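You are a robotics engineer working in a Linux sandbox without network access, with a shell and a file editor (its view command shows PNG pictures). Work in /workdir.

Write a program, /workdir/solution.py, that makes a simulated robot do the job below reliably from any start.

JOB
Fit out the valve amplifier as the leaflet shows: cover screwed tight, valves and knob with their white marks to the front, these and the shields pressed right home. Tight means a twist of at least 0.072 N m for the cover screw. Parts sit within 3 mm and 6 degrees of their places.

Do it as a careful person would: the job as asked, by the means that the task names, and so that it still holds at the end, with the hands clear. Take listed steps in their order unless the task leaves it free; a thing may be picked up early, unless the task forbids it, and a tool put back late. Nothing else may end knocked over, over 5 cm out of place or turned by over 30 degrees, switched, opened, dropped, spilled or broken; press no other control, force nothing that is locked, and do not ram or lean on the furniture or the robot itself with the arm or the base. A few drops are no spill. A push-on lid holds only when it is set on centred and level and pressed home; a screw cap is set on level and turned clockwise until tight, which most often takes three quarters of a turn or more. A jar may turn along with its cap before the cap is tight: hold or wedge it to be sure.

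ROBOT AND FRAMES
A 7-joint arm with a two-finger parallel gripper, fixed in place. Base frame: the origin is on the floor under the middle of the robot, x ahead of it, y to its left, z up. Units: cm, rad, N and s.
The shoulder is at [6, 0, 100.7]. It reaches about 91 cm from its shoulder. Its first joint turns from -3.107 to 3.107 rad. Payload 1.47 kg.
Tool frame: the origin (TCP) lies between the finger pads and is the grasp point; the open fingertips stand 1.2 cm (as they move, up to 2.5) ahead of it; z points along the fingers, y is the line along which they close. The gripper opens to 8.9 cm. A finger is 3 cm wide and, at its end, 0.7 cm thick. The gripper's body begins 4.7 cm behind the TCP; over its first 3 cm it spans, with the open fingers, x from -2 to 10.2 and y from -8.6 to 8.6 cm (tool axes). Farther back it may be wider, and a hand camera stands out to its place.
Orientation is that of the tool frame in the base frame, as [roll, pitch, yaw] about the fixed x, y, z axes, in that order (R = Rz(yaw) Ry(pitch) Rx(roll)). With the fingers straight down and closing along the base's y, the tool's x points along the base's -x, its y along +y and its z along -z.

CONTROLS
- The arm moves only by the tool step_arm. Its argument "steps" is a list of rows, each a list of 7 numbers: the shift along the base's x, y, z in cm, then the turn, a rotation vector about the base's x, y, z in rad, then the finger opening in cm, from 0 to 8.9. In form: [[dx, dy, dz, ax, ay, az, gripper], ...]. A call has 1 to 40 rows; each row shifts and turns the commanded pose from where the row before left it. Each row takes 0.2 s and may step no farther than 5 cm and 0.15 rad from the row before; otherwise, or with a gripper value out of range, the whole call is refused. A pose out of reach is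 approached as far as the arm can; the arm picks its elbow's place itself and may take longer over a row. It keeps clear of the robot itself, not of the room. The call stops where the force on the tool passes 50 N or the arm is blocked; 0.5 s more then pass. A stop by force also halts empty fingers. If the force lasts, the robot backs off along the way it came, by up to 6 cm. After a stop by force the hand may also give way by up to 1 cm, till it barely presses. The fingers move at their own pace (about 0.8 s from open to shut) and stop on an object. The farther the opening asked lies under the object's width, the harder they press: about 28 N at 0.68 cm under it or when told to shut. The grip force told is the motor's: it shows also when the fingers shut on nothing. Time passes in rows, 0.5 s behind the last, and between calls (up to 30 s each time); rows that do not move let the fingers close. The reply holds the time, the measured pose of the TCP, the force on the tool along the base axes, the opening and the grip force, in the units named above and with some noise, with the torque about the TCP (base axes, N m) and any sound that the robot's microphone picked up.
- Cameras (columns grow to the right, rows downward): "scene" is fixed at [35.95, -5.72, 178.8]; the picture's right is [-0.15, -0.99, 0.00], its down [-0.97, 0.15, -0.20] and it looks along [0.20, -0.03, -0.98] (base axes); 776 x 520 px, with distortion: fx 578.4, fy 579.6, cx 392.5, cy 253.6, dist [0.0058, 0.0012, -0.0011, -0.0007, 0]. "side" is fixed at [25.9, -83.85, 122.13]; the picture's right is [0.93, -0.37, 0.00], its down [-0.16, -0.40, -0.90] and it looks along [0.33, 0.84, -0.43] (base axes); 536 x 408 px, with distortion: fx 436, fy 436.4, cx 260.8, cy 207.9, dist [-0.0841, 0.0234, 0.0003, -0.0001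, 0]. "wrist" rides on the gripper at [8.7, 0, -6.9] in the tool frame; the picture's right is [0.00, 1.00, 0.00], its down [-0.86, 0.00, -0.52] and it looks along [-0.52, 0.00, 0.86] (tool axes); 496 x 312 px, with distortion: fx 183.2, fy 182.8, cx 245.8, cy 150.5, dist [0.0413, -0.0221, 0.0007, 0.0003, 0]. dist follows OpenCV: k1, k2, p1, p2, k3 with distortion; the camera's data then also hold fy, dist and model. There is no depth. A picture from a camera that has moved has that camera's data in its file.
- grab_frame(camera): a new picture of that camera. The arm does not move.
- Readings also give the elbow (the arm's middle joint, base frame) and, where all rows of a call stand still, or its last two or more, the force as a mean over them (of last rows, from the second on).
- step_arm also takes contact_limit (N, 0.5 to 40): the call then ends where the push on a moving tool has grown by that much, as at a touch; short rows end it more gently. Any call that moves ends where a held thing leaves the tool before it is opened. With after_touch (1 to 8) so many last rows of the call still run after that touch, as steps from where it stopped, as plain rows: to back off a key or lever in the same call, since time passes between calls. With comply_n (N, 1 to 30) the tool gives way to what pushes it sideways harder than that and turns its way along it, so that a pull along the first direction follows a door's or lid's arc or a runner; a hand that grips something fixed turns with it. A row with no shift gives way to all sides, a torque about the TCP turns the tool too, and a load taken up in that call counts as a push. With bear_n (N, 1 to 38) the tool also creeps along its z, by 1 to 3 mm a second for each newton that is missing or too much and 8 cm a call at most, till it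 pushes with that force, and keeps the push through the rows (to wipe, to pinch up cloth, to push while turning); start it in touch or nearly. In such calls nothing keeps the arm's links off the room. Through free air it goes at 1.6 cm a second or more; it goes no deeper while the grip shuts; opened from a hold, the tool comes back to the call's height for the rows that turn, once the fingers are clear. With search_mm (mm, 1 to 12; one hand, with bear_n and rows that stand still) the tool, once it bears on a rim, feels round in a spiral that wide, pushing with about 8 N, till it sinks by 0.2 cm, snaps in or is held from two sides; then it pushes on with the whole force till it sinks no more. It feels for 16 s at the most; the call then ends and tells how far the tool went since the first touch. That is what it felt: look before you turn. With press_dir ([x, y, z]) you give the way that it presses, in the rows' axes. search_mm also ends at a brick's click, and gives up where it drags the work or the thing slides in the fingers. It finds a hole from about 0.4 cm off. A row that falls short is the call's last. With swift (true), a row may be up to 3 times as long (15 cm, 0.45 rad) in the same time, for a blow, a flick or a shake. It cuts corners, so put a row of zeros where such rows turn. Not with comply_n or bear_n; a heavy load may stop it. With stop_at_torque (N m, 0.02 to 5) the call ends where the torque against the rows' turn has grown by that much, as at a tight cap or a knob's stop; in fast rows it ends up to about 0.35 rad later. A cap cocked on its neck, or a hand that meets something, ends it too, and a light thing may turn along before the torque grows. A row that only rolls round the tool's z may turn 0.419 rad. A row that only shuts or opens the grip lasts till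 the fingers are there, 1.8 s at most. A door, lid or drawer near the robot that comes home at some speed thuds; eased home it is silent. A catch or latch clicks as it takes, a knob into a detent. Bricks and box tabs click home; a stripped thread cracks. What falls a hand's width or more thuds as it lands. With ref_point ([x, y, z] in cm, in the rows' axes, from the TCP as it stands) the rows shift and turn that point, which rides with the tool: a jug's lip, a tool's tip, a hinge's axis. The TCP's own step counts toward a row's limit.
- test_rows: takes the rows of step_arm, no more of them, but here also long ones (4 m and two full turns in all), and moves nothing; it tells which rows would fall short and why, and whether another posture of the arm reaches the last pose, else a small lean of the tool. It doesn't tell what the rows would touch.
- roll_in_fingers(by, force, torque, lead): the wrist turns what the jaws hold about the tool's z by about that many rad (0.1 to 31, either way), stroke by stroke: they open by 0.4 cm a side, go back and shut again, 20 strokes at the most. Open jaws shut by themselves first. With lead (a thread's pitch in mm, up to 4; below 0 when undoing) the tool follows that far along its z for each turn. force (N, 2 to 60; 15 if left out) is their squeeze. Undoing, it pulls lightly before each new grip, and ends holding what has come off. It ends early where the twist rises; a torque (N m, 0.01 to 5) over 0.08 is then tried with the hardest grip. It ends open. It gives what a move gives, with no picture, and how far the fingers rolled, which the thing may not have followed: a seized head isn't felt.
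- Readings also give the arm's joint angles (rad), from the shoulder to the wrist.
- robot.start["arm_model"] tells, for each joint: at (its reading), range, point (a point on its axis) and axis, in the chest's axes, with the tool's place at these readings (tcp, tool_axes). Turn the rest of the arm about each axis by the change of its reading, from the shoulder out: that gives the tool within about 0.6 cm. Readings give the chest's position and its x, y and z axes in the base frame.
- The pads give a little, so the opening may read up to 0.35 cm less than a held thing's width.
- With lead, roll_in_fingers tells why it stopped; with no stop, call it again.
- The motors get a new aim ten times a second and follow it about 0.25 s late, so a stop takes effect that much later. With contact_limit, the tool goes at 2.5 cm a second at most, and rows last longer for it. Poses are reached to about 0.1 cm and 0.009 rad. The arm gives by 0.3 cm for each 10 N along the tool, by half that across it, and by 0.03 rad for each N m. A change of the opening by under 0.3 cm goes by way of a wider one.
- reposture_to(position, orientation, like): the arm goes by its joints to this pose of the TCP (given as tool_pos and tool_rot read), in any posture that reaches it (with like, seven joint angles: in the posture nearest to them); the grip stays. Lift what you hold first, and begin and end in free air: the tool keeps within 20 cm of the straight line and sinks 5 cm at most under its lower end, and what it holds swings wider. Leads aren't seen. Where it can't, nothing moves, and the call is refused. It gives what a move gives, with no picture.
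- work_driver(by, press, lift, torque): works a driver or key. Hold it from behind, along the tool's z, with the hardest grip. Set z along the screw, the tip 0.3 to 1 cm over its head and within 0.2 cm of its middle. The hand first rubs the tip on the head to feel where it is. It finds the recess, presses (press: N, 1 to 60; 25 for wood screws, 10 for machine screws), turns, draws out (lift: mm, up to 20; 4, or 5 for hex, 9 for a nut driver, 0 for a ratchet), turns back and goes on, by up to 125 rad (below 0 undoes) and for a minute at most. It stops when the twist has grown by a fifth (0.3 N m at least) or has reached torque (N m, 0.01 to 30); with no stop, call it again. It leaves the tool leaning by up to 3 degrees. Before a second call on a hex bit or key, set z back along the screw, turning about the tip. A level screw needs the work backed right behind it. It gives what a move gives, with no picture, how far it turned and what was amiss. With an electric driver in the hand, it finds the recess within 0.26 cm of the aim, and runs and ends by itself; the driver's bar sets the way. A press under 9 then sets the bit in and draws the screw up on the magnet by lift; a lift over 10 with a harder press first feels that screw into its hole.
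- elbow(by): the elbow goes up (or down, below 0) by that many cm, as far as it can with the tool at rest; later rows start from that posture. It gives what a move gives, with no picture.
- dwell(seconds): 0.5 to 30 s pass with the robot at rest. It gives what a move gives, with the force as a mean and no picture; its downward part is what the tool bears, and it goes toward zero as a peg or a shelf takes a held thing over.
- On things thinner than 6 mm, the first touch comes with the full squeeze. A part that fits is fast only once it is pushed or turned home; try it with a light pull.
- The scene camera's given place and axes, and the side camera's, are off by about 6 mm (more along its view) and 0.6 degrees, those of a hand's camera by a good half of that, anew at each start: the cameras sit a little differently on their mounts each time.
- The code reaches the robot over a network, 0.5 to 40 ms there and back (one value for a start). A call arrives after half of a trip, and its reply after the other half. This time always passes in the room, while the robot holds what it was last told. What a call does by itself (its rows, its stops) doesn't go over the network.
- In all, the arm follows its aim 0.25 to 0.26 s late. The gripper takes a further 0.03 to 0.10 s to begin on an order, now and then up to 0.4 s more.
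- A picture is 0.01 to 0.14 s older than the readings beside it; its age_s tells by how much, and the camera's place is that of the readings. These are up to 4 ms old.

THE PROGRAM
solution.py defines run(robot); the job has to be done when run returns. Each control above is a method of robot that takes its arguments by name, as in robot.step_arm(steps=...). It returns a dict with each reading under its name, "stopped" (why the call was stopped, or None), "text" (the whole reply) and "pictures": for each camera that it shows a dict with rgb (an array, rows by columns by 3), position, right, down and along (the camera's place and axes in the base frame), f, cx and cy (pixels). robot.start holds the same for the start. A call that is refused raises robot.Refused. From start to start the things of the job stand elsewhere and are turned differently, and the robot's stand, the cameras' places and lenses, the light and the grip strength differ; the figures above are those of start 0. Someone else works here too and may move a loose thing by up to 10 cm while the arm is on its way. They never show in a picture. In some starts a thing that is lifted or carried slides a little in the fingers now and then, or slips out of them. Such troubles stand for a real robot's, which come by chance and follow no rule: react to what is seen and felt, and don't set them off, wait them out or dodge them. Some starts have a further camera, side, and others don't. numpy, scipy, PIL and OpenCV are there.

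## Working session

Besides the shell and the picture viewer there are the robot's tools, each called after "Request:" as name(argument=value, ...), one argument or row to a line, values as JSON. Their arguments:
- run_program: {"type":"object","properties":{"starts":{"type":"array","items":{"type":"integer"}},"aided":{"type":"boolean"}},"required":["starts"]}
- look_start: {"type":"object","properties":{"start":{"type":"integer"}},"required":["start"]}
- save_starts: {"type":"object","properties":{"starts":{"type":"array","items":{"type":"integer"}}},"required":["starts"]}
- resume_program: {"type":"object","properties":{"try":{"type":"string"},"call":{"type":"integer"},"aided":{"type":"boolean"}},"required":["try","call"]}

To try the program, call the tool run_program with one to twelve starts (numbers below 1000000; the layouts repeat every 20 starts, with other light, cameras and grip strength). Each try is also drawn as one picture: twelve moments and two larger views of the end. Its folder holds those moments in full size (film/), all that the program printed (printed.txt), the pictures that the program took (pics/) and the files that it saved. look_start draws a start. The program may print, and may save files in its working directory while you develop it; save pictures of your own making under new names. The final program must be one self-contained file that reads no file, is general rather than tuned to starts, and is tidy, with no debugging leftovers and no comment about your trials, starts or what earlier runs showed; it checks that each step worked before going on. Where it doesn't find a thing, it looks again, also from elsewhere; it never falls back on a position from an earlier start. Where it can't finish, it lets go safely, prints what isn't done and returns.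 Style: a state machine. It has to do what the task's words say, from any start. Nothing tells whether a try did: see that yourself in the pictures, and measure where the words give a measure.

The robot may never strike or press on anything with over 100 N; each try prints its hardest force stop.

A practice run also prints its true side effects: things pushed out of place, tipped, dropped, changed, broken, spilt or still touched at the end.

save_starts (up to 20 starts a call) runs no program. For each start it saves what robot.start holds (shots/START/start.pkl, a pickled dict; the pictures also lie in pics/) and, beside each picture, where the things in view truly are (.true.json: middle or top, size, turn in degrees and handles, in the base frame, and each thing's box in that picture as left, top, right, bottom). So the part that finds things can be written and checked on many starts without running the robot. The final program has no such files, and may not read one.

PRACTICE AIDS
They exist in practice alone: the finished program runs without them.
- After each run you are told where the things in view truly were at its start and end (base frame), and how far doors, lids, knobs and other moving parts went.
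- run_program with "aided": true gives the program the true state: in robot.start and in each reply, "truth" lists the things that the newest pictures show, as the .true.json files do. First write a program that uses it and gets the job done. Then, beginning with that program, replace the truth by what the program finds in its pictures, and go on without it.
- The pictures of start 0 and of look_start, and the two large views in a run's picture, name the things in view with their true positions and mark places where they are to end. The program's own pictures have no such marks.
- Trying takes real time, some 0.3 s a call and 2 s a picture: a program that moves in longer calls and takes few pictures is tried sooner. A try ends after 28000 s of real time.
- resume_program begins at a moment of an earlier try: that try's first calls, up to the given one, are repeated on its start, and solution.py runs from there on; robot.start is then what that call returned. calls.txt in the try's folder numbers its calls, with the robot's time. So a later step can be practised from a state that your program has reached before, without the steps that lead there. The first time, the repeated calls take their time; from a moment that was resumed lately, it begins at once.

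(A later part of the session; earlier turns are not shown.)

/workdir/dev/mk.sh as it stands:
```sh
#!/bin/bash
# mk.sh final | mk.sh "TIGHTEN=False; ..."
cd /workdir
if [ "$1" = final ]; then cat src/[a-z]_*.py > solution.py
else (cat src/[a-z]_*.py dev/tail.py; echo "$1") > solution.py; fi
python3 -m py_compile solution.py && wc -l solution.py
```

```bash
cd /workdir; cat src/d_fit.py
```

```text
class Outline:
    """The edges of a kind that show from an eye point, as short strokes of three points in the kind's own frame."""

    def __init__(self, kind, eye):
        self.eye, self.facing, self.strokes = eye, math.atan2(eye[1], eye[0]), []
        shape = KINDS.get(kind)
        if kind in FALLEN:
            part, foot, axes = own_frame(kind)
            look = Outline('screw in profile' if part == 'screw' else part, (eye - foot) @ axes)
            self.add(foot + np.array(look.strokes) @ axes.T)
        elif kind in HOLES:
            self.box(*shape.half, 0.0, shape.height, 1.2)
        elif kind == 'tool':
            self.screwdriver(shape.height)
        elif kind == 'cover':
            self.cover(shape)
        elif kind in VALVES:
            side, foot, neck, cap, cap_height = VALVE_LOOKS[kind]
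            self.tube(side, PIN + 0.3, PIN + 2.4, foot=False)
            self.arc(foot, PIN, 1.25)
            self.arc(neck, PIN + 2.55, 0.9)
            self.arc(cap, cap_height)
        elif kind == 'shield':
            self.tube(2.07, 0.0, shape.height, 1.5, foot=False)
            self.rim(2.07, 0.0, eye[2] < 0.0)
            self.rim(2.07, shape.height, eye[2] > shape.height)
            if eye[2] > shape.height:
                self.arc(0.9, shape.height)
        elif kind == 'knob':
            self.tube(shape.radius, 0.0, shape.height, foot=False)
            for z, facing in ((0.0, eye[2] < 0.0), (shape.height, eye[2] > shape.height)):
                if facing:
                    self.arc(shape.radius, z, 1.3, back=True)
                else:
                    self.rim(shape.radius, z, False)
        elif kind == 'screw in profile':
            self.tube(0.2, 0.0, 1.5, 0.3, foot=False)
            self.tube(0.45, 1.6, 1.9, 0.3, foot=False)
            self.arc(0.2, 0.0, 1.2, count=1)
            self.arc(0.4, 1.95, 1.2, count=3)
        elif kind == 'screw':
            self.arc(shape.radius, shape.height - 0.15)
            self.tube(0.2, 0.8, 1.2, 0.4, foot=False)
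        elif kind == 'post':
            self.arc(0.55, 0.0)
            self.arc(0.25, 0.0)
        elif kind == 'chassis':
            for name, u, v, w in LANDMARKS:
                self.strokes += [stroke + (u, v, DECK + w) for stroke in Outline(name, eye - (u, v, DECK + w)).strokes]
        else:
            self.socket(kind)

    def cover(self, shape):
        """The edges of the faces that are turned to the eye, the far ones that show through its open side, and its top's marks."""
        middle, half = UP * shape.height / 2, np.array([*shape.half, shape.height / 2])
        corners = {True: [], False: []}
        for axis, *signs in itertools.product(range(3), (-1, 1), (-1, 1)):
            near = (np.insert(signs, axis, 0) * (self.eye - middle) > half + 0.5).any()
            corners[near].append(np.array([np.insert(signs, axis, end) for end in (-1, 1)]))
        if self.eye[2] < -0.5:
            for ends in corners[False]:
                self.line(*(middle + (half - WALL) * ends), 0.5)
            self.strokes = [stroke for stroke in self.strokes if
                            (np.abs(np.cross(stroke[1], self.eye)[1::-1] / (self.eye[2] - stroke[1, 2])) < half[:2] - 2 * WALL).all()]
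        for ends in corners[True]:
            self.line(*(middle + half * ends), 1.0)
        if self.eye[2] > shape.height + 0.5:
            if abs(unit(self.eye - 2 * middle)[0]) < 0.75:
                for u, side in itertools.product(SLOTS, (-0.15, 0.15)):
                    self.line((u + side, -1.5, shape.height), (u + side, 1.5, shape.height), 1.5)
            else:       # seen along their row, the slots run into one patch
                self.box(SLOTS[-1] + 0.2, 1.7, None, shape.height, 0.8)
            for u in (-3.9, 3.9):
                self.arc(0.3, shape.height, centre=(u, 0.0))

    def screwdriver(self, top):
        """The white cross on its top, the rims of its body and the body's two outer edges."""
        for turn in (rot_z(quarter * math.pi / 2) for quarter in range(4)):
            for side in (-0.12, 0.12):
                self.line(turn @ (0.18, side, top), turn @ (0.5, side, top), 0.16)
            self.line(turn @ (0.53, -0.08, top), turn @ (0.53, 0.08, top), 0.16)
            facing = self.eye @ turn[:, 0] > 2.1
            self.line(*(turn @ (2.08, end, TOOL_SKIRT if facing else top - 0.3) for end in (-1.5, 1.5)), 0.5)
            if facing != (self.eye @ turn[:, 1] > 2.1):
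                self.line(turn @ (2.0, 2.0, TOOL_SKIRT + 0.5), turn @ (2.0, 2.0, top - 1.0), 2.0)

    def socket(self, kind):
        """The pin holes of a socket, or the dots round the knob's shaft, with the white dot in front."""
        if kind == 'dial':
            dots = [(1.85, angle, 0.13) for angle in range(-120, 151, 30)] + [(1.85, 180, 0.25)]
        elif kind == 'small socket':
            dots = [(0.963, angle, 0.22) for angle in (180, 90, -90, 30, -30)] + [(2.4, 180, 0.25)]
        else:
            dots = [(0.8, 44, 0.25), (0.8, -44, 0.25), (0.826, 134, 0.25), (0.826, -134, 0.25), (2.4, 180, 0.25)]
            self.arc(1.6, 0.0)
        for distance, angle, radius in dots:
            self.arc(radius, 0.0, centre=(rot_z(math.radians(angle)) @ [distance, 0, 0])[:2])

    def add(self, points):
        self.strokes += list(points.reshape(-1, 3, 3))

    def line(self, a, b, step):
        count = 3 * max(1, round(math.dist(a, b) / step))
        self.add(np.asarray(a, float) + np.outer((np.arange(count) + 0.5) / count, np.subtract(b, a)))

    def rim(self, radius, z, whole):
        self.arc(radius, z, math.pi if whole else math.acos(min(radius / math.hypot(*self.eye[:2]), 1.0)))

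    def arc(self, radius, z, span=math.pi, centre=(0.0, 0.0), back=False, count=None):
        count = 3 * (count or max(6 if span > 3 else 4, round(2 * span * radius / 0.6)))
        angles = self.facing + math.pi * back + span * (2 * (np.arange(count) + 0.5) / count - 1)
        self.add(np.stack([centre[0] + radius * np.cos(angles), centre[1] + radius * np.sin(angles), np.full(count, z)], 1))

    def tube(self, radius, low, high, step=0.6, foot=True):
        edge = math.acos(min(radius / math.hypot(*self.eye[:2]), 1.0))
        for angle in (self.facing - edge, self.facing + edge):
            self.line(rot_z(angle) @ [radius, 0, low], rot_z(angle) @ [radius, 0, high], step)
        if foot:
            self.arc(radius, low, edge)

    def box(self, half_u, half_v, low, high, step):
        corners = np.array([(-half_u, -half_v), (half_u, -half_v), (half_u, half_v), (-half_u, half_v)])
        for a, b in zip(corners, np.roll(corners, -1, 0)):
            self.line((*a, high), (*b, high), step)
            if low is not None and (self.eye[:2] - (a + b) / 2) @ unit(a + b) > 1.0:
                self.line((*a, low), (*b, low), step)


# Landmarks on the bare chassis: look, u, v, height over the deck.
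LANDMARKS = (('socket', -0.2, 0.0, 0.04), ('socket', -0.4, 11.8, 0.04), ('socket', -0.4, -11.8, 0.04),
             ('small socket', -6.0, 6.8, 0.04), ('small socket', -6.0, -6.8, 0.04), ('dial', -6.6, 0.0, 0.01),
             ('post', 6.6, 3.9, POST), ('post', 6.6, -3.9, POST))


def level_freedoms(shift, turn=0.0):
    """How far a standing thing may be from where it is expected: rows of a shift and a turn."""
    return np.array([[shift, 0, 0, 0, 0, 0], [0, shift, 0, 0, 0, 0], [0, 0, 0, 0, 0, turn]])[:3 if turn else 2]


def fit_outline(picture, kind, foot, axes, freedoms, hidden=None):
    """Move a thing within its freedoms until its edges lie on the picture's: foot, axes and a score from 0 to 1."""
    amounts, score = np.zeros(len(freedoms)), 0.0

    def placed(amount):
        twist = amount @ freedoms
        return foot + twist[:3], Rotation.from_rotvec(twist[3:]).as_matrix() @ axes

    for pixel_step in (1.2, 0.5, 0.2, 0.08):
        at, turned = placed(amounts)
        own = np.array(Outline(kind, (picture.place - at) @ turned).strokes)
        clear = picture.shows(at + own @ turned.T).all(1)
        if hidden is not None:
            clear &= ~hidden(at + own[:, 1] @ turned.T)
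        if clear.sum() < max(6, 0.3 * len(own)):
            return foot, axes, 0.0
        own = own[clear]
        pixels = picture.project(at + own @ turned.T)
        along = unit(pixels[:, 2] - pixels[:, 0])
        moves = np.array([picture.project(a + own @ t.T) - pixels for a, t in map(placed, amounts + 0.1 * np.eye(len(amounts)))]) * 10
        steps = pixel_step / np.maximum(np.abs(moves).max((1, 2, 3)), 1.0)
        counts = np.minimum(np.ceil(1 / steps), 14) if pixel_step > 1 else np.full(len(steps), 3)
        steps = 1 / counts if pixel_step > 1 else steps
        grid = np.array(list(itertools.product(*(np.arange(-n, n + 1) * step for n, step in zip(counts, steps)))))
        trials = (pixels + np.tensordot(grid, moves, 1)).reshape(len(grid), -1, 2).astype(np.float32)
        slope_x, slope_y = (cv2.remap(image, trials, None, cv2.INTER_LINEAR).reshape(len(grid), -1, 3, 3).mean(2)
                            for image in picture.slopes)
        contrast = np.linalg.norm(slope_x * along[:, 1:] - slope_y * along[:, :1], axis=2)
        scores = (contrast / (contrast + 0.05)).mean(1)
        best = np.argmax(scores - 0.02 * ((amounts + grid) ** 2).sum(1))
        amounts, score = amounts + grid[best], float(scores[best])
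    return *placed(amounts), score


def fit_thing(picture, thing, shift, turn=0.0, hidden=None):
    """A standing thing as the picture has it."""
    foot, axes, score = fit_outline(picture, thing.kind, thing.foot, rot_z(thing.yaw), level_freedoms(shift, turn), hidden)
    return replace(thing, foot=foot, yaw=math.atan2(axes[1, 0], axes[0, 0]), score=score)


def find_mark(picture, kind, foot, axes):
    """Direction of the white mark in the part's own frame, and how clearly it stands out."""
    step = math.radians(1.5)
    eye = (picture.place - foot) @ axes
    angles = math.atan2(eye[1], eye[0]) + np.arange(-120, 120) * step
    if kind == 'knob':
        rings, width, span = [(r, KINDS[kind].height) for r in np.linspace(0.65, 1.2, 6)], 16, 120
    else:
        rings, width, span = [(VALVE_LOOKS[kind][0] + 0.01, z) for z in np.linspace(PIN + 0.6, PIN + 2.1, 8)], 10, 38
    own = np.array([np.stack([r * np.cos(angles), r * np.sin(angles), np.full(len(angles), z)], 1) for r, z in rings])
    points = foot + own @ axes.T
    # On a driver valve's cream base, light and shade outdo the mark; there it is told by being less warm.
    whiteness = np.log(picture.rgb.astype(np.float32) + 12.0) @ np.float32([-(kind == 'driver'), 0.0, 1.0])
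    rows = picture.sample(cv2.GaussianBlur(whiteness, (0, 0), 0.5), points)
    flanks = np.roll(rows, width, 1), np.roll(rows, -width, 1)
    ridge = np.median(np.where(picture.shows(points), rows - np.maximum(*flanks), 0.0), axis=0)
    best = 120 - span + int(np.argmax(ridge[120 - span:120 + span + 1]))
    around = np.arange(best - width, best + width + 1)
    profile = rows.mean(0).take(around, mode='wrap')
    profile -= np.linspace(profile[0], profile[-1], len(profile))
    weights = np.maximum(profile - 0.4 * profile.max(), 0) + 1e-9
    return wrap(angles[0] + step * (weights @ around) / weights.sum()), float(ridge[best]) * (abs(best - 120) < span - 1 or span == 120)


def find_line(picture, foot, axes, reach):
    """The white line on a knob, near the knob's own x: its direction, the knob's foot as it tells, and the match."""
    step, margin = 0.02, round(reach / 0.02)
    along, across = np.meshgrid(np.arange(-10 - margin, 59 + margin) * step, np.arange(-22 - margin, 23 + margin) * step)
    bar = ((along > 0.25) & (np.abs(across) < 0.13)).astype(np.float32)
    template = cv2.GaussianBlur(bar, (0, 0), 0.07 / step)[margin:-margin, margin:-margin]
    own, grey = np.stack([along, across, np.full(bar.shape, KINDS['knob'].height)], -1), picture.rgb.astype(np.float32).mean(2)
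    matches = []
    for angle in np.radians(np.arange(-20, 20.1, 0.5)):
        turned = axes @ rot_z(angle)
        scores = cv2.matchTemplate(picture.sample(grey, foot + own @ turned.T), template, cv2.TM_CCOEFF_NORMED)
        _, score, _, at = cv2.minMaxLoc(scores)
        matches.append((angle, foot + turned[:, :2] @ (np.array(at) - margin) * step, score))
    return max(matches, key=lambda found: found[2])


def fit_screwdriver(picture, foot, axes):
    """The held screwdriver, whose x is toward the camera: foot, axes and the match.

    The white cross on its top gives the place of that end, and the lower edge of its blue body gives the tilt.
    Where that edge is out of sight, it is taken to have turned about the pads."""
    height, step = KINDS['tool'].height, 0.03
    top, red = foot + axes[:, 2] * height, np.log(picture.rgb[..., 0].astype(np.float32) + 12.0)
    plane = np.stack(np.meshgrid(*[np.arange(-70, 71) * step] * 2), -1)
    cross = ((np.abs(plane).max(2) < 0.53) & (np.abs(plane).min(2) < 0.12)).astype(np.float32)
    template, matches = cv2.GaussianBlur(cross, (0, 0), 1.3)[45:-45, 45:-45], []
    for centre in top + np.outer(np.arange(-1.2, 1.21, 0.1), unit(top - picture.place)):
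        scores = cv2.matchTemplate(picture.sample(red, centre + plane @ axes[:, :2].T), template, cv2.TM_CCOEFF_NORMED)
        _, score, _, (column, row) = cv2.minMaxLoc(scores)
        matches.append((score, *(centre + axes[:, 0] * (peak(scores, row, column)[0] - 45) * step)))
    scores, centres = np.array(matches)[:, 0], np.array(matches)[:, 1:]
    top, expected = np.average(centres, 0, np.maximum(scores - scores.max() + 0.02, 0)), top
    if (picture.place - top) @ axes[:, 0] < 2.7:
        axes = Rotation.from_rotvec(axes[:, 1] * ((top - expected) @ axes[:, 0]) / 4.1).as_matrix() @ axes
        return top - axes[:, 2] * height, axes, float(scores.max())
    rgb = cv2.GaussianBlur(picture.rgb.astype(np.float32), (0, 0), 0.7)
    blue = (rgb[..., 2] - rgb[..., 0]) / (rgb[..., 2] + rgb[..., 0] + 20)
    tilted = Rotation.from_rotvec(np.outer(np.arange(0.2, -0.2, -0.002), axes[:, 1])).as_matrix() @ axes
    skirt = np.array([(2.08, y, TOOL_SKIRT - height) for y in (-1.2, -0.9, -0.6, 0.6, 0.9, 1.2)])
    profile = picture.sample(np.clip(blue - np.median(blue), 0.0, 0.3), top + np.einsum('nij,kj->nki', tilted, skirt)).mean(1)
    drop = profile[:-16] - profile[16:]
    axes = tilted[8 + round(np.average(np.arange(len(drop)), weights=np.maximum(drop - 0.7 * drop.max(), 0) + 1e-9))]
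    return top - axes[:, 2] * height, axes, float(scores.max()) * (drop.max() > 0.05)


def calibrate(pictures, chassis, mount):
    """Correct the hand camera's mount and the chassis' pose together, from the landmarks in several views."""
    own = np.array([(u, v, DECK + w) for _, u, v, w in LANDMARKS])

    def landmarks(x):
        return x[6:9] + own @ rot_z(x[9]).T

    def misses(x):
        for picture in pictures:
            picture.remount(x[:6])
        predicted = [picture.project(landmarks(x), float) for picture in pictures]
        pixels = np.ravel([predicted[view][index] - pixel for view, index, pixel in seen])
        return np.r_[pixels / (1 + (pixels / 0.5) ** 2) ** 0.25, 1.2 * x[:3], 100.0 * x[3:6], 1.5 * (x[8] - BENCH_Z)]

    x = np.r_[mount, chassis.foot, chassis.yaw]
    for shift in (0.3, 0.15):
        seen = []
        for view, picture in enumerate(pictures):
            picture.remount(x[:6])
            whole = fit_thing(picture, Thing('chassis', x[6:9], x[9]), 3 * shift, 0.1 * shift)
            for index, (name, *_) in enumerate(LANDMARKS):
                found = fit_thing(picture, Thing(name, whole.point(*own[index]), whole.yaw), shift)
                if found.score > 0.45:
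                    seen.append((view, index, picture.project(found.foot, float)))
        if len(seen) < 4 * len(pictures):
            raise Trouble('too few landmarks of the chassis are in view')
        result = least_squares(misses, x)
        x = result.x
    return x[:6], Thing('chassis', x[6:9], wrap(x[9]), 1.0), float(np.median(np.abs(result.fun)))


def find_chassis(picture, centre, half):
    """The match whose sockets and posts fit best, or None."""
    fits = [fit_thing(picture, guess, 0.8, 0.07) for guess in search(picture, 'chassis', centre, half, 5)]
    best = max(fits, key=lambda thing: thing.score, default=None)
    return best if best is not None and best.score > 0.48 else None


def distinct(things):
    """The best-scoring things, less those that overlap a better one."""
    kept = []
    for thing in sorted(things, key=lambda t: -t.score):
        if all(math.dist(thing.foot, other.foot) > 0.8 * KINDS[thing.kind].width for other in kept):
            kept.append(thing)
    return kept


def evidence(picture, kind, feet, yaw):
    """How far a picture's edges speak for or against a thing, at each of some feet that lie close together."""
    axes, middle = rot_z(yaw), feet.mean(0)
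    strokes = np.array(Outline(kind, (picture.place - middle) @ axes).strokes) @ axes.T
    ends, pixels = picture.project(middle + strokes), picture.project(feet[:, None] + strokes[:, 1])
    cosine, sine = np.hsplit(unit(ends[:, 2] - ends[:, 0]), 2)
    slope_x, slope_y = (cv2.remap(image, pixels, None, cv2.INTER_LINEAR) for image in picture.slopes)
    across, along = (np.sqrt(np.einsum('ijk,ijk->ij', slope, slope))
                     for slope in (slope_x * sine - slope_y * cosine, slope_x * cosine + slope_y * sine))
    contrast = np.maximum(across - along, 0.0)
    return ((contrast / (contrast + 0.05) - 0.22) * cv2.remap(picture.free, pixels, None, cv2.INTER_NEAREST)).sum(1)


def square(half, count):
    """Level offsets on a grid that reaches half to each side."""
    ticks = np.linspace(-half, half, count)
    return np.array([(x, y, 0.0) for x in ticks for y in ticks])


def is_hidden(points, eye, prisms):
    """Whether upright prisms stand between points and an eye above them."""
    sight = eye - points
    rays = points[:, None] + np.arange(0.2, 13.0, 0.8)[:, None] * (sight / sight[:, 2:])[:, None]
    return ((prism_gaps(rays, prisms) < 0) & (rays[..., 2, None] < prisms[:, 6])).any((1, 2))


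class Hunt:
    """Looks for a lost part in pictures from several sides, in all the ways that it can lie."""
    STEPS = {'cover': 0.5, 'shield': 0.4, 'knob': 0.25, 'screw': 0.15}
    PROOF = {'cover': 15.0, 'shield': 6.0, 'knob': 7.0, 'screw': 3.0}

    def __init__(self, pictures, world):
        self.pictures, self.world, self.prisms = pictures, world, world.prisms()

    def find(self, part, spot, reach, guesses):
        """The best match among these guesses and on the ground within reach of a spot."""
        step, tiles = self.STEPS[part], math.ceil(reach / 3.5)
        matches = []
        for middle in spot + square(reach - reach / tiles, tiles):
            feet = self.world.ground(middle + square(reach / tiles - step / 2, round(2 * reach / tiles / step)))
            matches += [self.best(kind, feet, np.arange(0.0, math.pi, self.yaw_step(kind, 1.3 * step))) for kind in WAYS[part]]
        matches = sorted(matches, key=lambda thing: -thing.score)[:8] + guesses
        matches = [self.polish(replace(thing, yaw=thing.yaw + flip), step) for thing in matches for flip in (0.0, math.pi)]
        return max(matches, key=lambda thing: thing.score)

    def best(self, kind, feet, yaws):
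        """The best of these feet and yaws. A picture has no say where known things hide the part."""
        in_sight = [~is_hidden(feet + UP * KINDS[kind].height, picture.place, self.prisms) for picture in self.pictures]
        scores = np.array([sum(evidence(picture, kind, feet, yaw) * say for picture, say in zip(self.pictures, in_sight))
                           for yaw in yaws]) / len(self.pictures)
        turn, at = np.unravel_index(np.argmax(scores), scores.shape)
        return Thing(kind, feet[at], wrap(yaws[turn]), float(scores[turn, at]))

    @staticmethod
    def yaw_step(kind, step):
        """The turn that shifts a kind's corners by a step; a full one for round things."""
        shape = KINDS[kind]
        return step / math.hypot(*shape.half) if shape.half[0] else 2 * math.pi

    def polish(self, thing, step):
        for fine in (step / 2, step / 5):
            turns = np.arange(-2, 3) * self.yaw_step(thing.kind, fine) if KINDS[thing.kind].half[0] else np.zeros(1)
            thing = self.best(thing.kind, thing.foot + square(3 * fine, 7), thing.yaw + turns)
        if thing.kind in WAYS['knob']:
            thing.score += 8.0 * self.line_clarity(thing)
        return thing

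    def line_clarity(self, knob):
        """A knob's outline is the same from both ends; how clearly does its white line show on the end taken for its top?"""
        _, foot, axes = own_frame(knob.kind)
        foot, axes = knob.point(*foot), rot_z(knob.yaw) @ axes
        facing = [picture for picture in self.pictures if unit(picture.place - foot) @ axes[:, 2] > 0.35]
        marks = [find_mark(picture, 'knob', foot, axes) for picture in facing] or [(0.0, 0.25)]
        return abs(np.mean([np.clip(clarity, 0.0, 0.6) * np.exp(1j * mark) for mark, clarity in marks]))
```

```bash
cd /workdir; cp -r src src_046; dev/mk.sh "VERBOSE=False; PEEK=False"
```

```text
2393 solution.py
```

Request:
run_program(
  starts=[5,12,140,212,108,215,216,3,150,222,218],
  aided=true,
)

```text
start 5: the program ran to its end; ended at 691 s after 448 calls; force stops 0; side effects: none; picture: runs/047_start5/film.png
truly, at the start (base frame, cm): amplifier chassis middle [53.8, -3.0, 78.5], turned -90.0 degrees; transformer cover middle [53.1, -28.0, 75.6], turned -96.0 degrees; cover screw middle [64.7, -29.8, 75.6], turned 171.0 degrees; cover screw middle [64.1, -33.4, 75.6], turned 171.0 degrees; volume knob middle [73.3, -17.8, 73.9], turned 21.0 degrees; rectifier valve middle [63.1, 19.9, 79.5], turned -144.0 degrees; driver valve middle [51.0, 26.8, 78.6], turned 156.0 degrees; driver valve middle [55.1, 19.7, 78.6], turned -129.0 degrees; power valve middle [59.0, 27.0, 80.4], turned 141.0 degrees; power valve middle [67.0, 27.1, 80.4], turned -164.0 degrees; valve shield middle [44.0, -24.0, 77.1], turned 176.0 degrees; valve shield middle [45.4, -31.5, 77.1], turned -159.0 degrees; electric cross screwdriver middle [62.7, 43.5, 88.9], turned -90.0 degrees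; woofer screw middle [52.3, 38.1, 75.6], turned 180.0 degrees; way bar (green end pushed in: it drives in; red: o middle [62.2, 43.5, 83.8], slid to 0.5 (shut -0.5, open 0.5); woofer screw middle [52.3, 41.7, 75.6], turned -180.0 degrees
truly, at the end (base frame, cm): amplifier chassis middle [53.8, -3.0, 78.5], turned -90.0 degrees; transformer cover middle [60.3, -3.1, 81.4], turned -90.0 degrees; cover screw middle [60.4, -6.9, 83.4], turned 133.0 degrees; cover screw middle [60.4, 0.9, 83.4], turned 172.0 degrees; volume knob middle [47.2, -3.0, 79.9], turned -91.0 degrees; rectifier valve middle [53.6, -3.0, 82.8], turned 180.0 degrees; driver valve middle [47.8, -9.8, 81.8], turned 180.0 degrees; driver valve middle [47.8, 3.8, 81.8], turned -180.0 degrees; power valve middle [53.4, -14.8, 83.8], turned 180.0 degrees; power valve middle [53.4, 8.7, 83.8], turned 180.0 degrees; valve shield middle [47.8, 3.8, 82.9], turned -155.0 degrees; valve shield middle [47.8, -9.8, 82.9], turned -114.0 degrees; cross screwdriver middle [45.0, 41.0, 74.5], turned -90.0 degrees; woofer screw middle [52.3, 38.1, 75.6], turned 180.0 degrees; woofer screw middle [52.3, 41.7, 75.6], turned -180.0 degrees; valve rack middle [59.0, 23.4, 74.3], turned -89.0 degrees
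truly, parts that move: way bar (green end pushed in: it drives in; red: o slides from -5 (shut) to 5 (open) mm: 5 at the start, 5 to 5 on the way, 5 at the end; electric cross screwdriver shaft turns from 0 (shut) to 360 (open) degrees: -0 at the start, -4430.4 to -0 on the way, -0 at the end
approach: the shield no longer stands as it did
The amplifier is fitted out.

start 12: the program ran to its end; ended at 696 s after 456 calls; force stops 0; side effects: none; picture: runs/047_start12/film.png
truly, at the start (base frame, cm): amplifier chassis middle [58.8, -8.0, 78.5], turned -90.0 degrees; transformer cover middle [59.8, -31.0, 75.6], turned -84.0 degrees; volume knob middle [69.8, -28.4, 73.9], turned -50.0 degrees; rectifier valve middle [61.0, 13.0, 79.5], turned -150.0 degrees; driver valve middle [49.6, 21.1, 78.6], turned 150.0 degrees; driver valve middle [53.0, 13.6, 78.6], turned -135.0 degrees; power valve middle [57.6, 20.4, 80.4], turned 135.0 degrees; power valve middle [65.5, 19.8, 80.4], turned -170.0 degrees; valve shield middle [50.4, -27.3, 77.1], turned 166.0 degrees; valve shield middle [51.4, -34.5, 77.1], turned 162.0 degrees; cover screw block middle [59.7, -41.8, 74.2], turned -108.0 degrees; electric cross screwdriver middle [78.1, -37.8, 88.9], turned -92.0 degrees; way bar (green end pushed in: it drives in; red: o middle [77.7, -37.8, 83.8], slid to 0.5 (shut -0.5, open 0.5)
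truly, at the end (base frame, cm): amplifier chassis middle [58.8, -8.0, 78.5], turned -90.0 degrees; transformer cover middle [65.4, -8.1, 81.4], turned -90.0 degrees; volume knob middle [52.2, -8.0, 79.9], turned -92.0 degrees; rectifier valve middle [58.6, -8.0, 82.9], turned 180.0 degrees; driver valve middle [52.8, -14.8, 81.9], turned 180.0 degrees; driver valve middle [52.7, -1.2, 81.9], turned 180.0 degrees; power valve middle [58.3, -19.8, 83.8], turned 180.0 degrees; power valve middle [58.3, 3.8, 83.8], turned 180.0 degrees; valve shield middle [52.8, -1.2, 82.9], turned -129.0 degrees; valve shield middle [52.8, -14.8, 82.9], turned -174.0 degrees; cross screwdriver middle [50.0, 36.0, 74.5], turned -90.0 degrees; valve rack middle [57.3, 16.9, 74.3], turned -95.0 degrees; woofer screw middle [57.3, 33.1, 75.6], turned 180.0 degrees; woofer screw middle [57.3, 36.7, 75.6], turned 180.0 degrees
truly, parts that move: way bar (green end pushed in: it drives in; red: o slides from -5 (shut) to 5 (open) mm: 5 at the start, 5 to 5 on the way, 5 at the end; electric cross screwdriver shaft turns from 0 (shut) to 360 (open) degrees: -0 at the start, -4469.7 to -0 on the way, -0 at the end
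The amplifier is fitted out.

start 140: the program ran to its end; ended at 746 s after 481 calls; force stops 0; side effects: none; picture: runs/047_start140/film.png
truly, at the start (base frame, cm): amplifier chassis middle [53.8, -8.0, 78.5], turned -90.0 degrees; transformer cover middle [52.6, -36.4, 75.6], turned -88.0 degrees; cover screw middle [62.6, -36.9, 75.6], turned 164.0 degrees; cover screw middle [61.6, -40.3, 75.6], turned 164.0 degrees; volume knob middle [52.9, -27.6, 73.9], turned -50.0 degrees; rectifier valve middle [65.8, 16.9, 79.5], turned -141.0 degrees; driver valve middle [53.3, 23.3, 78.6], turned 159.0 degrees; driver valve middle [57.8, 16.3, 78.6], turned -126.0 degrees; power valve middle [61.3, 23.8, 80.4], turned 144.0 degrees; power valve middle [69.3, 24.3, 80.4], turned -161.0 degrees; valve shield middle [44.2, -31.2, 77.1], turned 180.0 degrees; valve shield middle [45.7, -41.5, 77.1], turned 179.0 degrees; woofer screw middle [52.3, 33.1, 75.6], turned 180.0 degrees; electric cross screwdriver middle [62.7, 38.5, 88.9], turned -90.0 degrees; valve rack middle [61.5, 20.2, 74.3], turned -86.0 degrees; cross screwdriver middle [45.0, 36.0, 74.5], turned -90.0 degrees
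truly, at the end (base frame, cm): amplifier chassis middle [53.8, -8.0, 78.5], turned -90.0 degrees; transformer cover middle [60.3, -8.0, 81.4], turned -90.0 degrees; cover screw middle [60.4, -11.9, 83.4], turned 170.0 degrees; cover screw middle [60.4, -4.1, 83.4], turned 138.0 degrees; volume knob middle [47.2, -8.0, 79.9], turned -90.0 degrees; rectifier valve middle [53.6, -8.0, 82.9], turned 180.0 degrees; driver valve middle [47.8, -14.8, 81.8], turned 180.0 degrees; driver valve middle [47.7, -1.2, 81.9], turned 180.0 degrees; power valve middle [53.4, -19.8, 83.8], turned 180.0 degrees; power valve middle [53.3, 3.8, 83.8], turned 180.0 degrees; valve shield middle [47.8, -14.8, 82.9], turned -155.0 degrees; valve shield middle [47.8, -1.2, 82.9], turned -132.0 degrees; cross screwdriver middle [45.0, 36.0, 74.5], turned -90.0 degrees; woofer screw middle [52.3, 33.1, 75.6], turned 180.0 degrees; woofer screw middle [52.3, 36.7, 75.6], turned 180.0 degrees; electric cross screwdriver middle [62.7, 38.5, 88.9], turned -90.0 degrees
truly, parts that move: way bar (green end pushed in: it drives in; red: o slides from -5 (shut) to 5 (open) mm: 5 at the start, 5 to 5 on the way, 5 at the end; electric cross screwdriver shaft turns from 0 (shut) to 360 (open) degrees: -0 at the start, -4549.7 to -0 on the way, -0 at the end
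The amplifier is fitted out.

start 212: the program ran to its end; ended at 949 s after 586 calls; force stops 0; side effects: none; picture: runs/047_start212/film.png
truly, at the start (base frame, cm): amplifier chassis middle [58.8, -8.0, 78.5], turned -90.0 degrees; transformer cover middle [59.8, -31.0, 75.6], turned -84.0 degrees; volume knob middle [69.8, -28.4, 73.9], turned -50.0 degrees; rectifier valve middle [61.0, 13.0, 79.5], turned -150.0 degrees; driver valve middle [49.6, 21.1, 78.6], turned 150.0 degrees; driver valve middle [53.0, 13.6, 78.6], turned -135.0 degrees; power valve middle [57.6, 20.4, 80.4], turned 135.0 degrees; power valve middle [65.5, 19.8, 80.4], turned -170.0 degrees; valve shield middle [50.4, -27.3, 77.1], turned 166.0 degrees; valve shield middle [51.4, -34.5, 77.1], turned 162.0 degrees; valve rack middle [57.3, 16.9, 74.3], turned -95.0 degrees; electric cross screwdriver middle [67.7, 38.5, 88.9], turned -90.0 degrees; cross screwdriver middle [50.0, 36.0, 74.5], turned -90.0 degrees; woofer screw middle [57.3, 36.7, 75.6], turned 180.0 degrees; way bar (green end pushed in: it drives in; red: o middle [67.2, 38.5, 83.8], slid to 0.5 (shut -0.5, open 0.5); woofer screw middle [57.3, 40.3, 75.6], turned 180.0 degrees
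truly, at the end (base frame, cm): amplifier chassis middle [58.8, -8.0, 78.5], turned -90.0 degrees; transformer cover middle [65.5, -8.0, 81.4], turned -91.0 degrees; volume knob middle [52.2, -8.0, 79.9], turned -90.0 degrees; rectifier valve middle [58.6, -8.0, 82.8], turned 180.0 degrees; driver valve middle [52.8, -14.8, 81.9], turned 180.0 degrees; driver valve middle [52.8, -1.2, 81.9], turned 180.0 degrees; power valve middle [58.3, -19.8, 83.7], turned 180.0 degrees; power valve middle [58.4, 3.8, 83.8], turned 180.0 degrees; valve shield middle [52.8, -1.2, 82.9], turned -125.0 degrees; valve shield middle [52.8, -14.8, 82.9], turned -174.0 degrees; cross screwdriver middle [50.0, 36.0, 74.5], turned -90.0 degrees; valve rack middle [57.3, 16.9, 74.3], turned -95.0 degrees; woofer screw middle [57.3, 36.7, 75.6], turned 180.0 degrees
truly, parts that move: way bar (green end pushed in: it drives in; red: o slides from -5 (shut) to 5 (open) mm: 5 at the start, 5 to 5 on the way, 5 at the end; electric cross screwdriver shaft turns from 0 (shut) to 360 (open) degrees: -0 at the start, -5376.5 to -0 on the way, -0 at the end
carry: the cover is not in the fingers
carry: the knob is not in the fingers
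The amplifier is fitted out.

start 108: the program ran to its end; ended at 703 s after 471 calls; force stops 0; side effects: none; picture: runs/047_start108/film.png
truly, at the start (base frame, cm): amplifier chassis middle [63.8, -3.0, 78.5], turned -90.0 degrees; transformer cover middle [64.4, -29.2, 75.6], turned -95.0 degrees; cover screw middle [71.5, -34.3, 75.6], turned 175.0 degrees; cover screw middle [71.1, -37.9, 75.6], turned 175.0 degrees; volume knob middle [73.9, -22.5, 73.9], turned -22.0 degrees; rectifier valve middle [68.1, 18.7, 79.5], turned -147.0 degrees; driver valve middle [56.3, 26.2, 78.6], turned 153.0 degrees; driver valve middle [60.1, 18.9, 78.6], turned -132.0 degrees; power valve middle [64.3, 26.0, 80.4], turned 138.0 degrees; power valve middle [72.3, 25.7, 80.4], turned -167.0 degrees; valve shield middle [56.3, -23.1, 77.1], turned 174.0 degrees; valve shield middle [55.5, -33.8, 77.1], turned 164.0 degrees; cross screwdriver middle [55.0, 41.0, 74.5], turned -90.0 degrees
truly, at the end (base frame, cm): amplifier chassis middle [63.8, -3.0, 78.5], turned -90.0 degrees; transformer cover middle [70.4, -3.1, 81.4], turned -90.0 degrees; cover screw middle [70.4, -6.9, 83.4], turned 110.0 degrees; cover screw middle [70.4, 0.9, 83.4], turned 138.0 degrees; volume knob middle [57.2, -3.0, 79.9], turned -88.0 degrees; rectifier valve middle [63.6, -3.0, 82.8], turned 180.0 degrees; driver valve middle [57.8, -9.8, 81.9], turned 180.0 degrees; driver valve middle [57.7, 3.8, 81.9], turned 180.0 degrees; power valve middle [63.4, -14.8, 83.8], turned 180.0 degrees; power valve middle [63.3, 8.8, 83.7], turned 180.0 degrees; valve shield middle [57.8, 3.8, 82.9], turned -146.0 degrees; valve shield middle [57.8, -9.8, 82.9],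 turned 179.0 degrees
truly, parts that move: way bar (green end pushed in: it drives in; red: o slides from -5 (shut) to 5 (open) mm: 5 at the start, 5 to 5 on the way, 5 at the end; electric cross screwdriver shaft turns from 0 (shut) to 360 (open) degrees: -0 at the start, -4489.5 to -0 on the way, -0 at the end
The amplifier is fitted out.

start 215: the program ran to its end; ended at 704 s after 465 calls; force stops 0; side effects: none; picture: runs/047_start215/film.png
truly, at the start (base frame, cm): amplifier chassis middle [48.8, -3.0, 78.5], turned -90.0 degrees; transformer cover middle [48.0, -28.6, 75.6], turned -84.0 degrees; cover screw middle [56.7, -34.4, 75.6], turned 161.0 degrees; cover screw middle [55.6, -37.8, 75.6], turned 161.0 degrees; volume knob middle [69.5, -12.2, 73.9], turned -41.0 degrees; rectifier valve middle [55.6, 19.6, 79.5], turned -145.0 degrees; driver valve middle [43.5, 26.7, 78.6], turned 155.0 degrees; driver valve middle [47.6, 19.6, 78.6], turned -130.0 degrees; power valve middle [51.5, 26.8, 80.4], turned 140.0 degrees; power valve middle [59.5, 26.8, 80.4], turned -165.0 degrees; valve shield middle [39.0, -21.7, 77.1], turned 178.0 degrees; valve shield middle [39.3, -31.0, 77.1], turned 157.0 degrees; valve rack middle [51.6, 23.2, 74.3], turned -90.0 degrees; electric cross screwdriver middle [57.7, 43.5, 88.9], turned -90.0 degrees; woofer screw middle [47.3, 38.1, 75.6], turned 180.0 degrees; cross screwdriver middle [70.1, 2.4, 74.5], turned -75.0 degrees
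truly, at the end (base frame, cm): amplifier chassis middle [48.8, -3.0, 78.5], turned -90.0 degrees; transformer cover middle [55.5, -3.0, 81.4], turned -90.0 degrees; cover screw middle [55.4, 0.9, 83.4], turned 138.0 degrees; cover screw middle [55.4, -6.9, 83.4], turned 172.0 degrees; volume knob middle [42.2, -3.0, 79.9], turned -87.0 degrees; rectifier valve middle [48.6, -3.0, 82.9], turned 180.0 degrees; driver valve middle [42.8, -9.8, 81.9], turned 180.0 degrees; driver valve middle [42.8, 3.8, 81.8], turned 180.0 degrees; power valve middle [48.4, -14.9, 83.8], turned 180.0 degrees; power valve middle [48.3, 8.8, 83.7], turned 180.0 degrees; valve shield middle [42.8, 3.8, 82.9], turned -102.0 degrees; valve shield middle [42.8, -9.8, 82.9], turned -178.0 degrees; valve rack middle [51.6, 23.2, 74.3], turned -90.0 degrees
truly, parts that move: way bar (green end pushed in: it drives in; red: o slides from -5 (shut) to 5 (open) mm: 5 at the start, 5 to 5 on the way, 5 at the end; electric cross screwdriver shaft turns from 0 (shut) to 360 (open) degrees: -0 at the start, -4548.5 to -0 on the way, -0 at the end
The amplifier is fitted out.

start 216: the program ran to its end; ended at 733 s after 482 calls; force stops 0; side effects: none; picture: runs/047_start216/film.png
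truly, at the start (base frame, cm): amplifier chassis middle [58.8, 2.0, 78.5], turned -90.0 degrees; transformer cover middle [61.3, -26.9, 75.6], turned -96.0 degrees; cover screw middle [68.6, -28.2, 75.6], turned -168.0 degrees; cover screw middle [69.3, -31.7, 75.6], turned -168.0 degrees; volume knob middle [71.6, -17.3, 73.9], turned 164.0 degrees; rectifier valve middle [65.0, 24.3, 79.5], turned -142.0 degrees; driver valve middle [52.6, 30.8, 78.6], turned 158.0 degrees; driver valve middle [57.0, 23.8, 78.6], turned -127.0 degrees; power valve middle [60.6, 31.2, 80.4], turned 143.0 degrees; power valve middle [68.6, 31.7, 80.4], turned -162.0 degrees; valve shield middle [49.9, -20.4, 77.1], turned -157.0 degrees; valve shield middle [53.9, -28.3, 77.1], turned -167.0 degrees; valve rack middle [60.8, 27.6, 74.3], turned -87.0 degrees; electric cross screwdriver middle [67.7, 48.5, 88.9], turned -90.0 degrees
truly, at the end (base frame, cm): amplifier chassis middle [58.8, 2.0, 78.5], turned -90.0 degrees; transformer cover middle [65.4, 2.0, 81.4], turned -90.0 degrees; cover screw middle [65.4, -1.9, 83.4], turned -179.0 degrees; cover screw middle [65.4, 5.9, 83.4], turned 141.0 degrees; volume knob middle [52.2, 2.0, 79.9], turned -90.0 degrees; rectifier valve middle [58.6, 2.0, 82.9], turned 180.0 degrees; driver valve middle [52.8, -4.8, 81.9], turned 180.0 degrees; driver valve middle [52.8, 8.8, 81.8], turned 180.0 degrees; power valve middle [58.3, -9.8, 83.7], turned 180.0 degrees; power valve middle [58.4, 13.7, 83.8], turned 180.0 degrees; valve shield middle [52.8, 8.8, 82.9], turned -121.0 degrees; valve shield middle [52.8, -4.8, 82.9], turned -137.0 degrees
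truly, parts that move: way bar (green end pushed in: it drives in; red: o slides from -5 (shut) to 5 (open) mm: 5 at the start, 5 to 5 on the way, 5 at the end; electric cross screwdriver shaft turns from 0 (shut) to 360 (open) degrees: -0 at the start, -4561.7 to -0 on the way, -0 at the end
set_down: the cover does not come down on the deck
The amplifier is fitted out.

start 3: the program ran to its end; ended at 563 s after 318 calls; force stops 0; side effects: none; picture: runs/047_start3/film.png
truly, at the start (base frame, cm): amplifier chassis middle [53.8, -3.0, 78.5], turned -90.0 degrees; transformer cover middle [53.9, -26.8, 75.6], turned -83.0 degrees; cover screw middle [62.2, -30.3, 75.6], turned -143.0 degrees; cover screw middle [64.4, -33.2, 75.6], turned -143.0 degrees; volume knob middle [65.4, -23.4, 73.9], turned -55.0 degrees; rectifier valve middle [69.3, 20.9, 79.5], turned -128.0 degrees; driver valve middle [55.7, 24.4, 78.6], turned 172.0 degrees; driver valve middle [61.6, 18.6, 78.6], turned -113.0 degrees; power valve middle [63.4, 26.7, 80.4], turned 157.0 degrees; power valve middle [71.0, 29.0, 80.4], turned -148.0 degrees; valve shield middle [43.3, -25.2, 77.1], turned -178.0 degrees; valve shield middle [47.5, -37.1, 77.1], turned -165.0 degrees; electric cross screwdriver middle [73.3, -24.4, 88.9], turned -102.0 degrees; way bar (green end pushed in: it drives in; red: o middle [72.9, -24.3, 83.8], slid to 0.5 (shut -0.5, open 0.5); electric cross screwdriver shaft middle [73.4, -24.4, 78.5], turned to -0.0 degrees (shut 0.0, open 360.0); cover screw block middle [63.3, -31.8, 74.2], turned -53.0 degrees
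truly, at the end (base frame, cm): amplifier chassis middle [53.8, -3.0, 78.5], turned -90.0 degrees; transformer cover middle [60.6, -2.7, 81.4], turned -90.0 degrees; cover screw middle [62.2, -30.3, 75.6], turned -143.0 degrees; cover screw middle [50.4, -20.9, 74.0], turned -18.0 degrees; volume knob middle [65.4, -23.4, 73.9], turned -55.0 degrees; rectifier valve middle [69.3, 20.9, 79.5], turned -128.0 degrees; driver valve middle [55.7, 24.4, 78.6], turned 172.0 degrees; driver valve middle [61.6, 18.6, 78.6], turned -113.0 degrees; power valve middle [63.4, 26.7, 80.4], turned 157.0 degrees; power valve middle [71.0, 29.0, 80.4], turned -148.0 degrees; valve shield middle [43.3, -25.2, 77.1], turned -178.0 degrees; valve shield middle [47.5, -37.1, 77.1], turned -165.0 degrees; cross screwdriver middle [56.4, -16.1, 80.3], turned -87.0 degrees
truly, parts that move: way bar (green end pushed in: it drives in; red: o slides from -5 (shut) to 5 (open) mm: 5 at the start, 5 to 5 on the way, 5 at the end; electric cross screwdriver shaft turns from 0 (shut) to 360 (open) degrees: -0 at the start, -0 to -0 on the way, -0 at the end
grasp: the lying screw is not in the fingers
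grasp: the lying screw is not in the fingers
grasp: the lying screw is not in the fingers
grasp: the lying screw is not in the fingers
grasp: the lying screw is not in the fingers
Not done: fit the right screw, fit the left screw, tighten the right screw, tighten the left screw, put back the screwdr

start 150: the program ran to its end; ended at 1085 s after 632 calls; force stops 0; side effects: none; picture: runs/047_start150/film.png
truly, at the start (base frame, cm): amplifier chassis middle [63.8, -8.0, 78.5], turned -90.0 degrees; transformer cover middle [64.4, -31.6, 75.6], turned 88.0 degrees; volume knob middle [71.4, -32.1, 73.9], turned -8.0 degrees; rectifier valve middle [73.9, 13.9, 79.5], turned -166.0 degrees; driver valve middle [65.3, 25.0, 78.6], turned 134.0 degrees; driver valve middle [66.4, 16.8, 78.6], turned -151.0 degrees; power valve middle [72.7, 22.1, 80.4], turned 119.0 degrees; power valve middle [80.2, 19.2, 80.4], turned 174.0 degrees; valve shield middle [54.9, -30.7, 77.1], turned 170.0 degrees; valve shield middle [55.6, -38.3, 77.1], turned -141.0 degrees; valve rack middle [71.4, 18.7, 74.3], turned -111.0 degrees; woofer screw middle [62.3, 33.1, 75.6], turned 180.0 degrees; cross screwdriver middle [55.0, 36.0, 74.5], turned -90.0 degrees; electric cross screwdriver middle [72.7, 38.5, 88.9], turned -90.0 degrees
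truly, at the end (base frame, cm): amplifier chassis middle [63.8, -8.0, 78.5], turned -90.0 degrees; transformer cover middle [70.4, -8.1, 81.4], turned 90.0 degrees; volume knob middle [57.2, -8.0, 79.9], turned -93.0 degrees; rectifier valve middle [63.6, -8.0, 82.8], turned 180.0 degrees; driver valve middle [57.7, -14.8, 81.9], turned 180.0 degrees; driver valve middle [57.8, -1.2, 81.9], turned 180.0 degrees; power valve middle [63.3, -19.8, 83.8], turned 180.0 degrees; power valve middle [63.3, 3.8, 83.8], turned 180.0 degrees; valve shield middle [57.8, -14.8, 82.9], turned 18.0 degrees; valve shield middle [57.8, -1.2, 82.9], turned -96.0 degrees; cross screwdriver middle [55.0, 36.0, 74.5], turned -90.0 degrees
truly, parts that move: way bar (green end pushed in: it drives in; red: o slides from -5 (shut) to 5 (open) mm: 5 at the start, 5 to 5 on the way, 5 at the end; electric cross screwdriver shaft turns from 0 (shut) to 360 (open) degrees: -0 at the start, -4602.6 to -0 on the way, -0 at the end
carry: the shield is not in the fingers
tumble: the lying shield is not in the fingers
tumble: the right shield does not stand up
carry: the shield is not in the fingers
The amplifier is fitted out.

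start 222: the program ran to its end; ended at 557 s after 283 calls; force stops 0; side effects: none; picture: runs/047_start222/film.png
truly, at the start (base frame, cm): amplifier chassis middle [63.8, 7.0, 78.5], turned -90.0 degrees; transformer cover middle [65.7, -20.1, 75.6], turned -88.0 degrees; volume knob middle [82.0, -7.8, 73.9], turned -10.0 degrees; rectifier valve middle [67.1, 27.9, 79.5], turned -137.0 degrees; driver valve middle [54.2, 33.4, 78.6], turned 163.0 degrees; driver valve middle [59.1, 26.9, 78.6], turned -122.0 degrees; power valve middle [62.1, 34.5, 80.4], turned 148.0 degrees; power valve middle [70.0, 35.6, 80.4], turned -157.0 degrees; valve shield middle [56.0, -14.8, 77.1], turned 48.0 degrees; valve shield middle [54.3, -25.4, 77.1], turned -154.0 degrees; electric cross screwdriver middle [83.5, -17.8, 88.9], turned -86.0 degrees; cover screw block middle [74.9, -20.8, 74.2], turned -90.0 degrees; way bar (green end pushed in: it drives in; red: o middle [83.0, -17.8, 83.8], slid to 0.5 (shut -0.5, open 0.5); blue screwdriver block middle [83.6, -17.8, 76.5], turned -86.0 degrees
truly, at the end (base frame, cm): amplifier chassis middle [63.8, 7.0, 78.5], turned -90.0 degrees; transformer cover middle [70.4, 7.0, 81.4], turned -90.0 degrees; cover screw middle [70.4, 3.1, 83.4], turned -102.0 degrees; cover screw middle [70.4, 10.9, 83.4], turned 146.0 degrees; volume knob middle [82.3, -9.3, 74.3], turned 179.0 degrees; rectifier valve middle [67.1, 27.9, 79.5], turned -137.0 degrees; driver valve middle [54.2, 33.4, 78.6], turned 163.0 degrees; driver valve middle [59.1, 26.9, 78.6], turned -122.0 degrees; power valve middle [62.1, 34.5, 80.4], turned 148.0 degrees; power valve middle [70.0, 35.6, 80.4], turned -157.0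 degrees; valve shield middle [56.0, -14.8, 77.1], turned 48.0 degrees; valve shield middle [54.3, -25.4, 77.1], turned -154.0 degrees
truly, parts that move: way bar (green end pushed in: it drives in; red: o slides from -5 (shut) to 5 (open) mm: 5 at the start, 5 to 5 on the way, 5 at the end; electric cross screwdriver shaft turns from 0 (shut) to 360 (open) degrees: -0 at the start, -4572.5 to -0 on the way, -4572.5 at the end
inspect: the hand has no room at the lying knob
inspect: the hand has no room at the lying knob
inspect: the hand has no room at the lying knob
inspect: the hand has no room at the lying knob
inspect: the hand has no room at the lying knob
Not done: fit the knob, fit the rectifier, fit the right driver valve, fit the left driver valve, fit the right shield,

start 218: the program ran to its end; ended at 772 s after 507 calls; force stops 0; side effects: none; picture: runs/047_start218/film.png
truly, at the start (base frame, cm): amplifier chassis middle [58.8, 2.0, 78.5], turned -90.0 degrees; transformer cover middle [59.3, -22.6, 75.6], turned -84.0 degrees; cover screw middle [69.0, -29.0, 75.6], turned 163.0 degrees; cover screw middle [68.0, -32.5, 75.6], turned 163.0 degrees; volume knob middle [73.2, -14.8, 73.9], turned 55.0 degrees; rectifier valve middle [63.6, 23.0, 79.5], turned -139.0 degrees; driver valve middle [50.9, 28.9, 78.6], turned 161.0 degrees; driver valve middle [55.6, 22.2, 78.6], turned -124.0 degrees; power valve middle [58.9, 29.7, 80.4], turned 146.0 degrees; power valve middle [66.9, 30.5, 80.4], turned -159.0 degrees; valve shield middle [49.8, -20.0, 77.1], turned 168.0 degrees; valve shield middle [59.6, -32.5, 77.1], turned -164.0 degrees; valve rack middle [59.3, 26.1, 74.3], turned -84.0 degrees
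truly, at the end (base frame, cm): amplifier chassis middle [58.8, 2.0, 78.5], turned -90.0 degrees; transformer cover middle [65.4, 2.0, 81.4], turned 90.0 degrees; cover screw middle [65.4, -1.9, 83.4], turned 114.0 degrees; cover screw middle [65.4, 5.9, 83.4], turned 140.0 degrees; volume knob middle [52.2, 2.0, 79.9], turned -89.0 degrees; rectifier valve middle [58.6, 2.0, 82.8], turned 180.0 degrees; driver valve middle [52.8, -4.8, 81.9], turned 180.0 degrees; driver valve middle [52.7, 8.8, 81.9], turned 180.0 degrees; power valve middle [58.4, -9.8, 83.8], turned 180.0 degrees; power valve middle [58.3, 13.8, 83.7], turned 180.0 degrees; valve shield middle [52.8, 8.8, 82.9], turned -157.0 degrees; valve shield middle [52.8, -4.8, 82.9], turned -134.0 degrees
truly, parts that move: way bar (green end pushed in: it drives in; red: o slides from -5 (shut) to 5 (open) mm: 5 at the start, 5 to 5 on the way, 5 at the end; electric cross screwdriver shaft turns from 0 (shut) to 360 (open) degrees: -0 at the start, -4511.4 to -0 on the way, -0 at the end
grasp: the hand touched something on its way to the cover
set_down: the cover does not come down on the deck
The amplifier is fitted out.
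```

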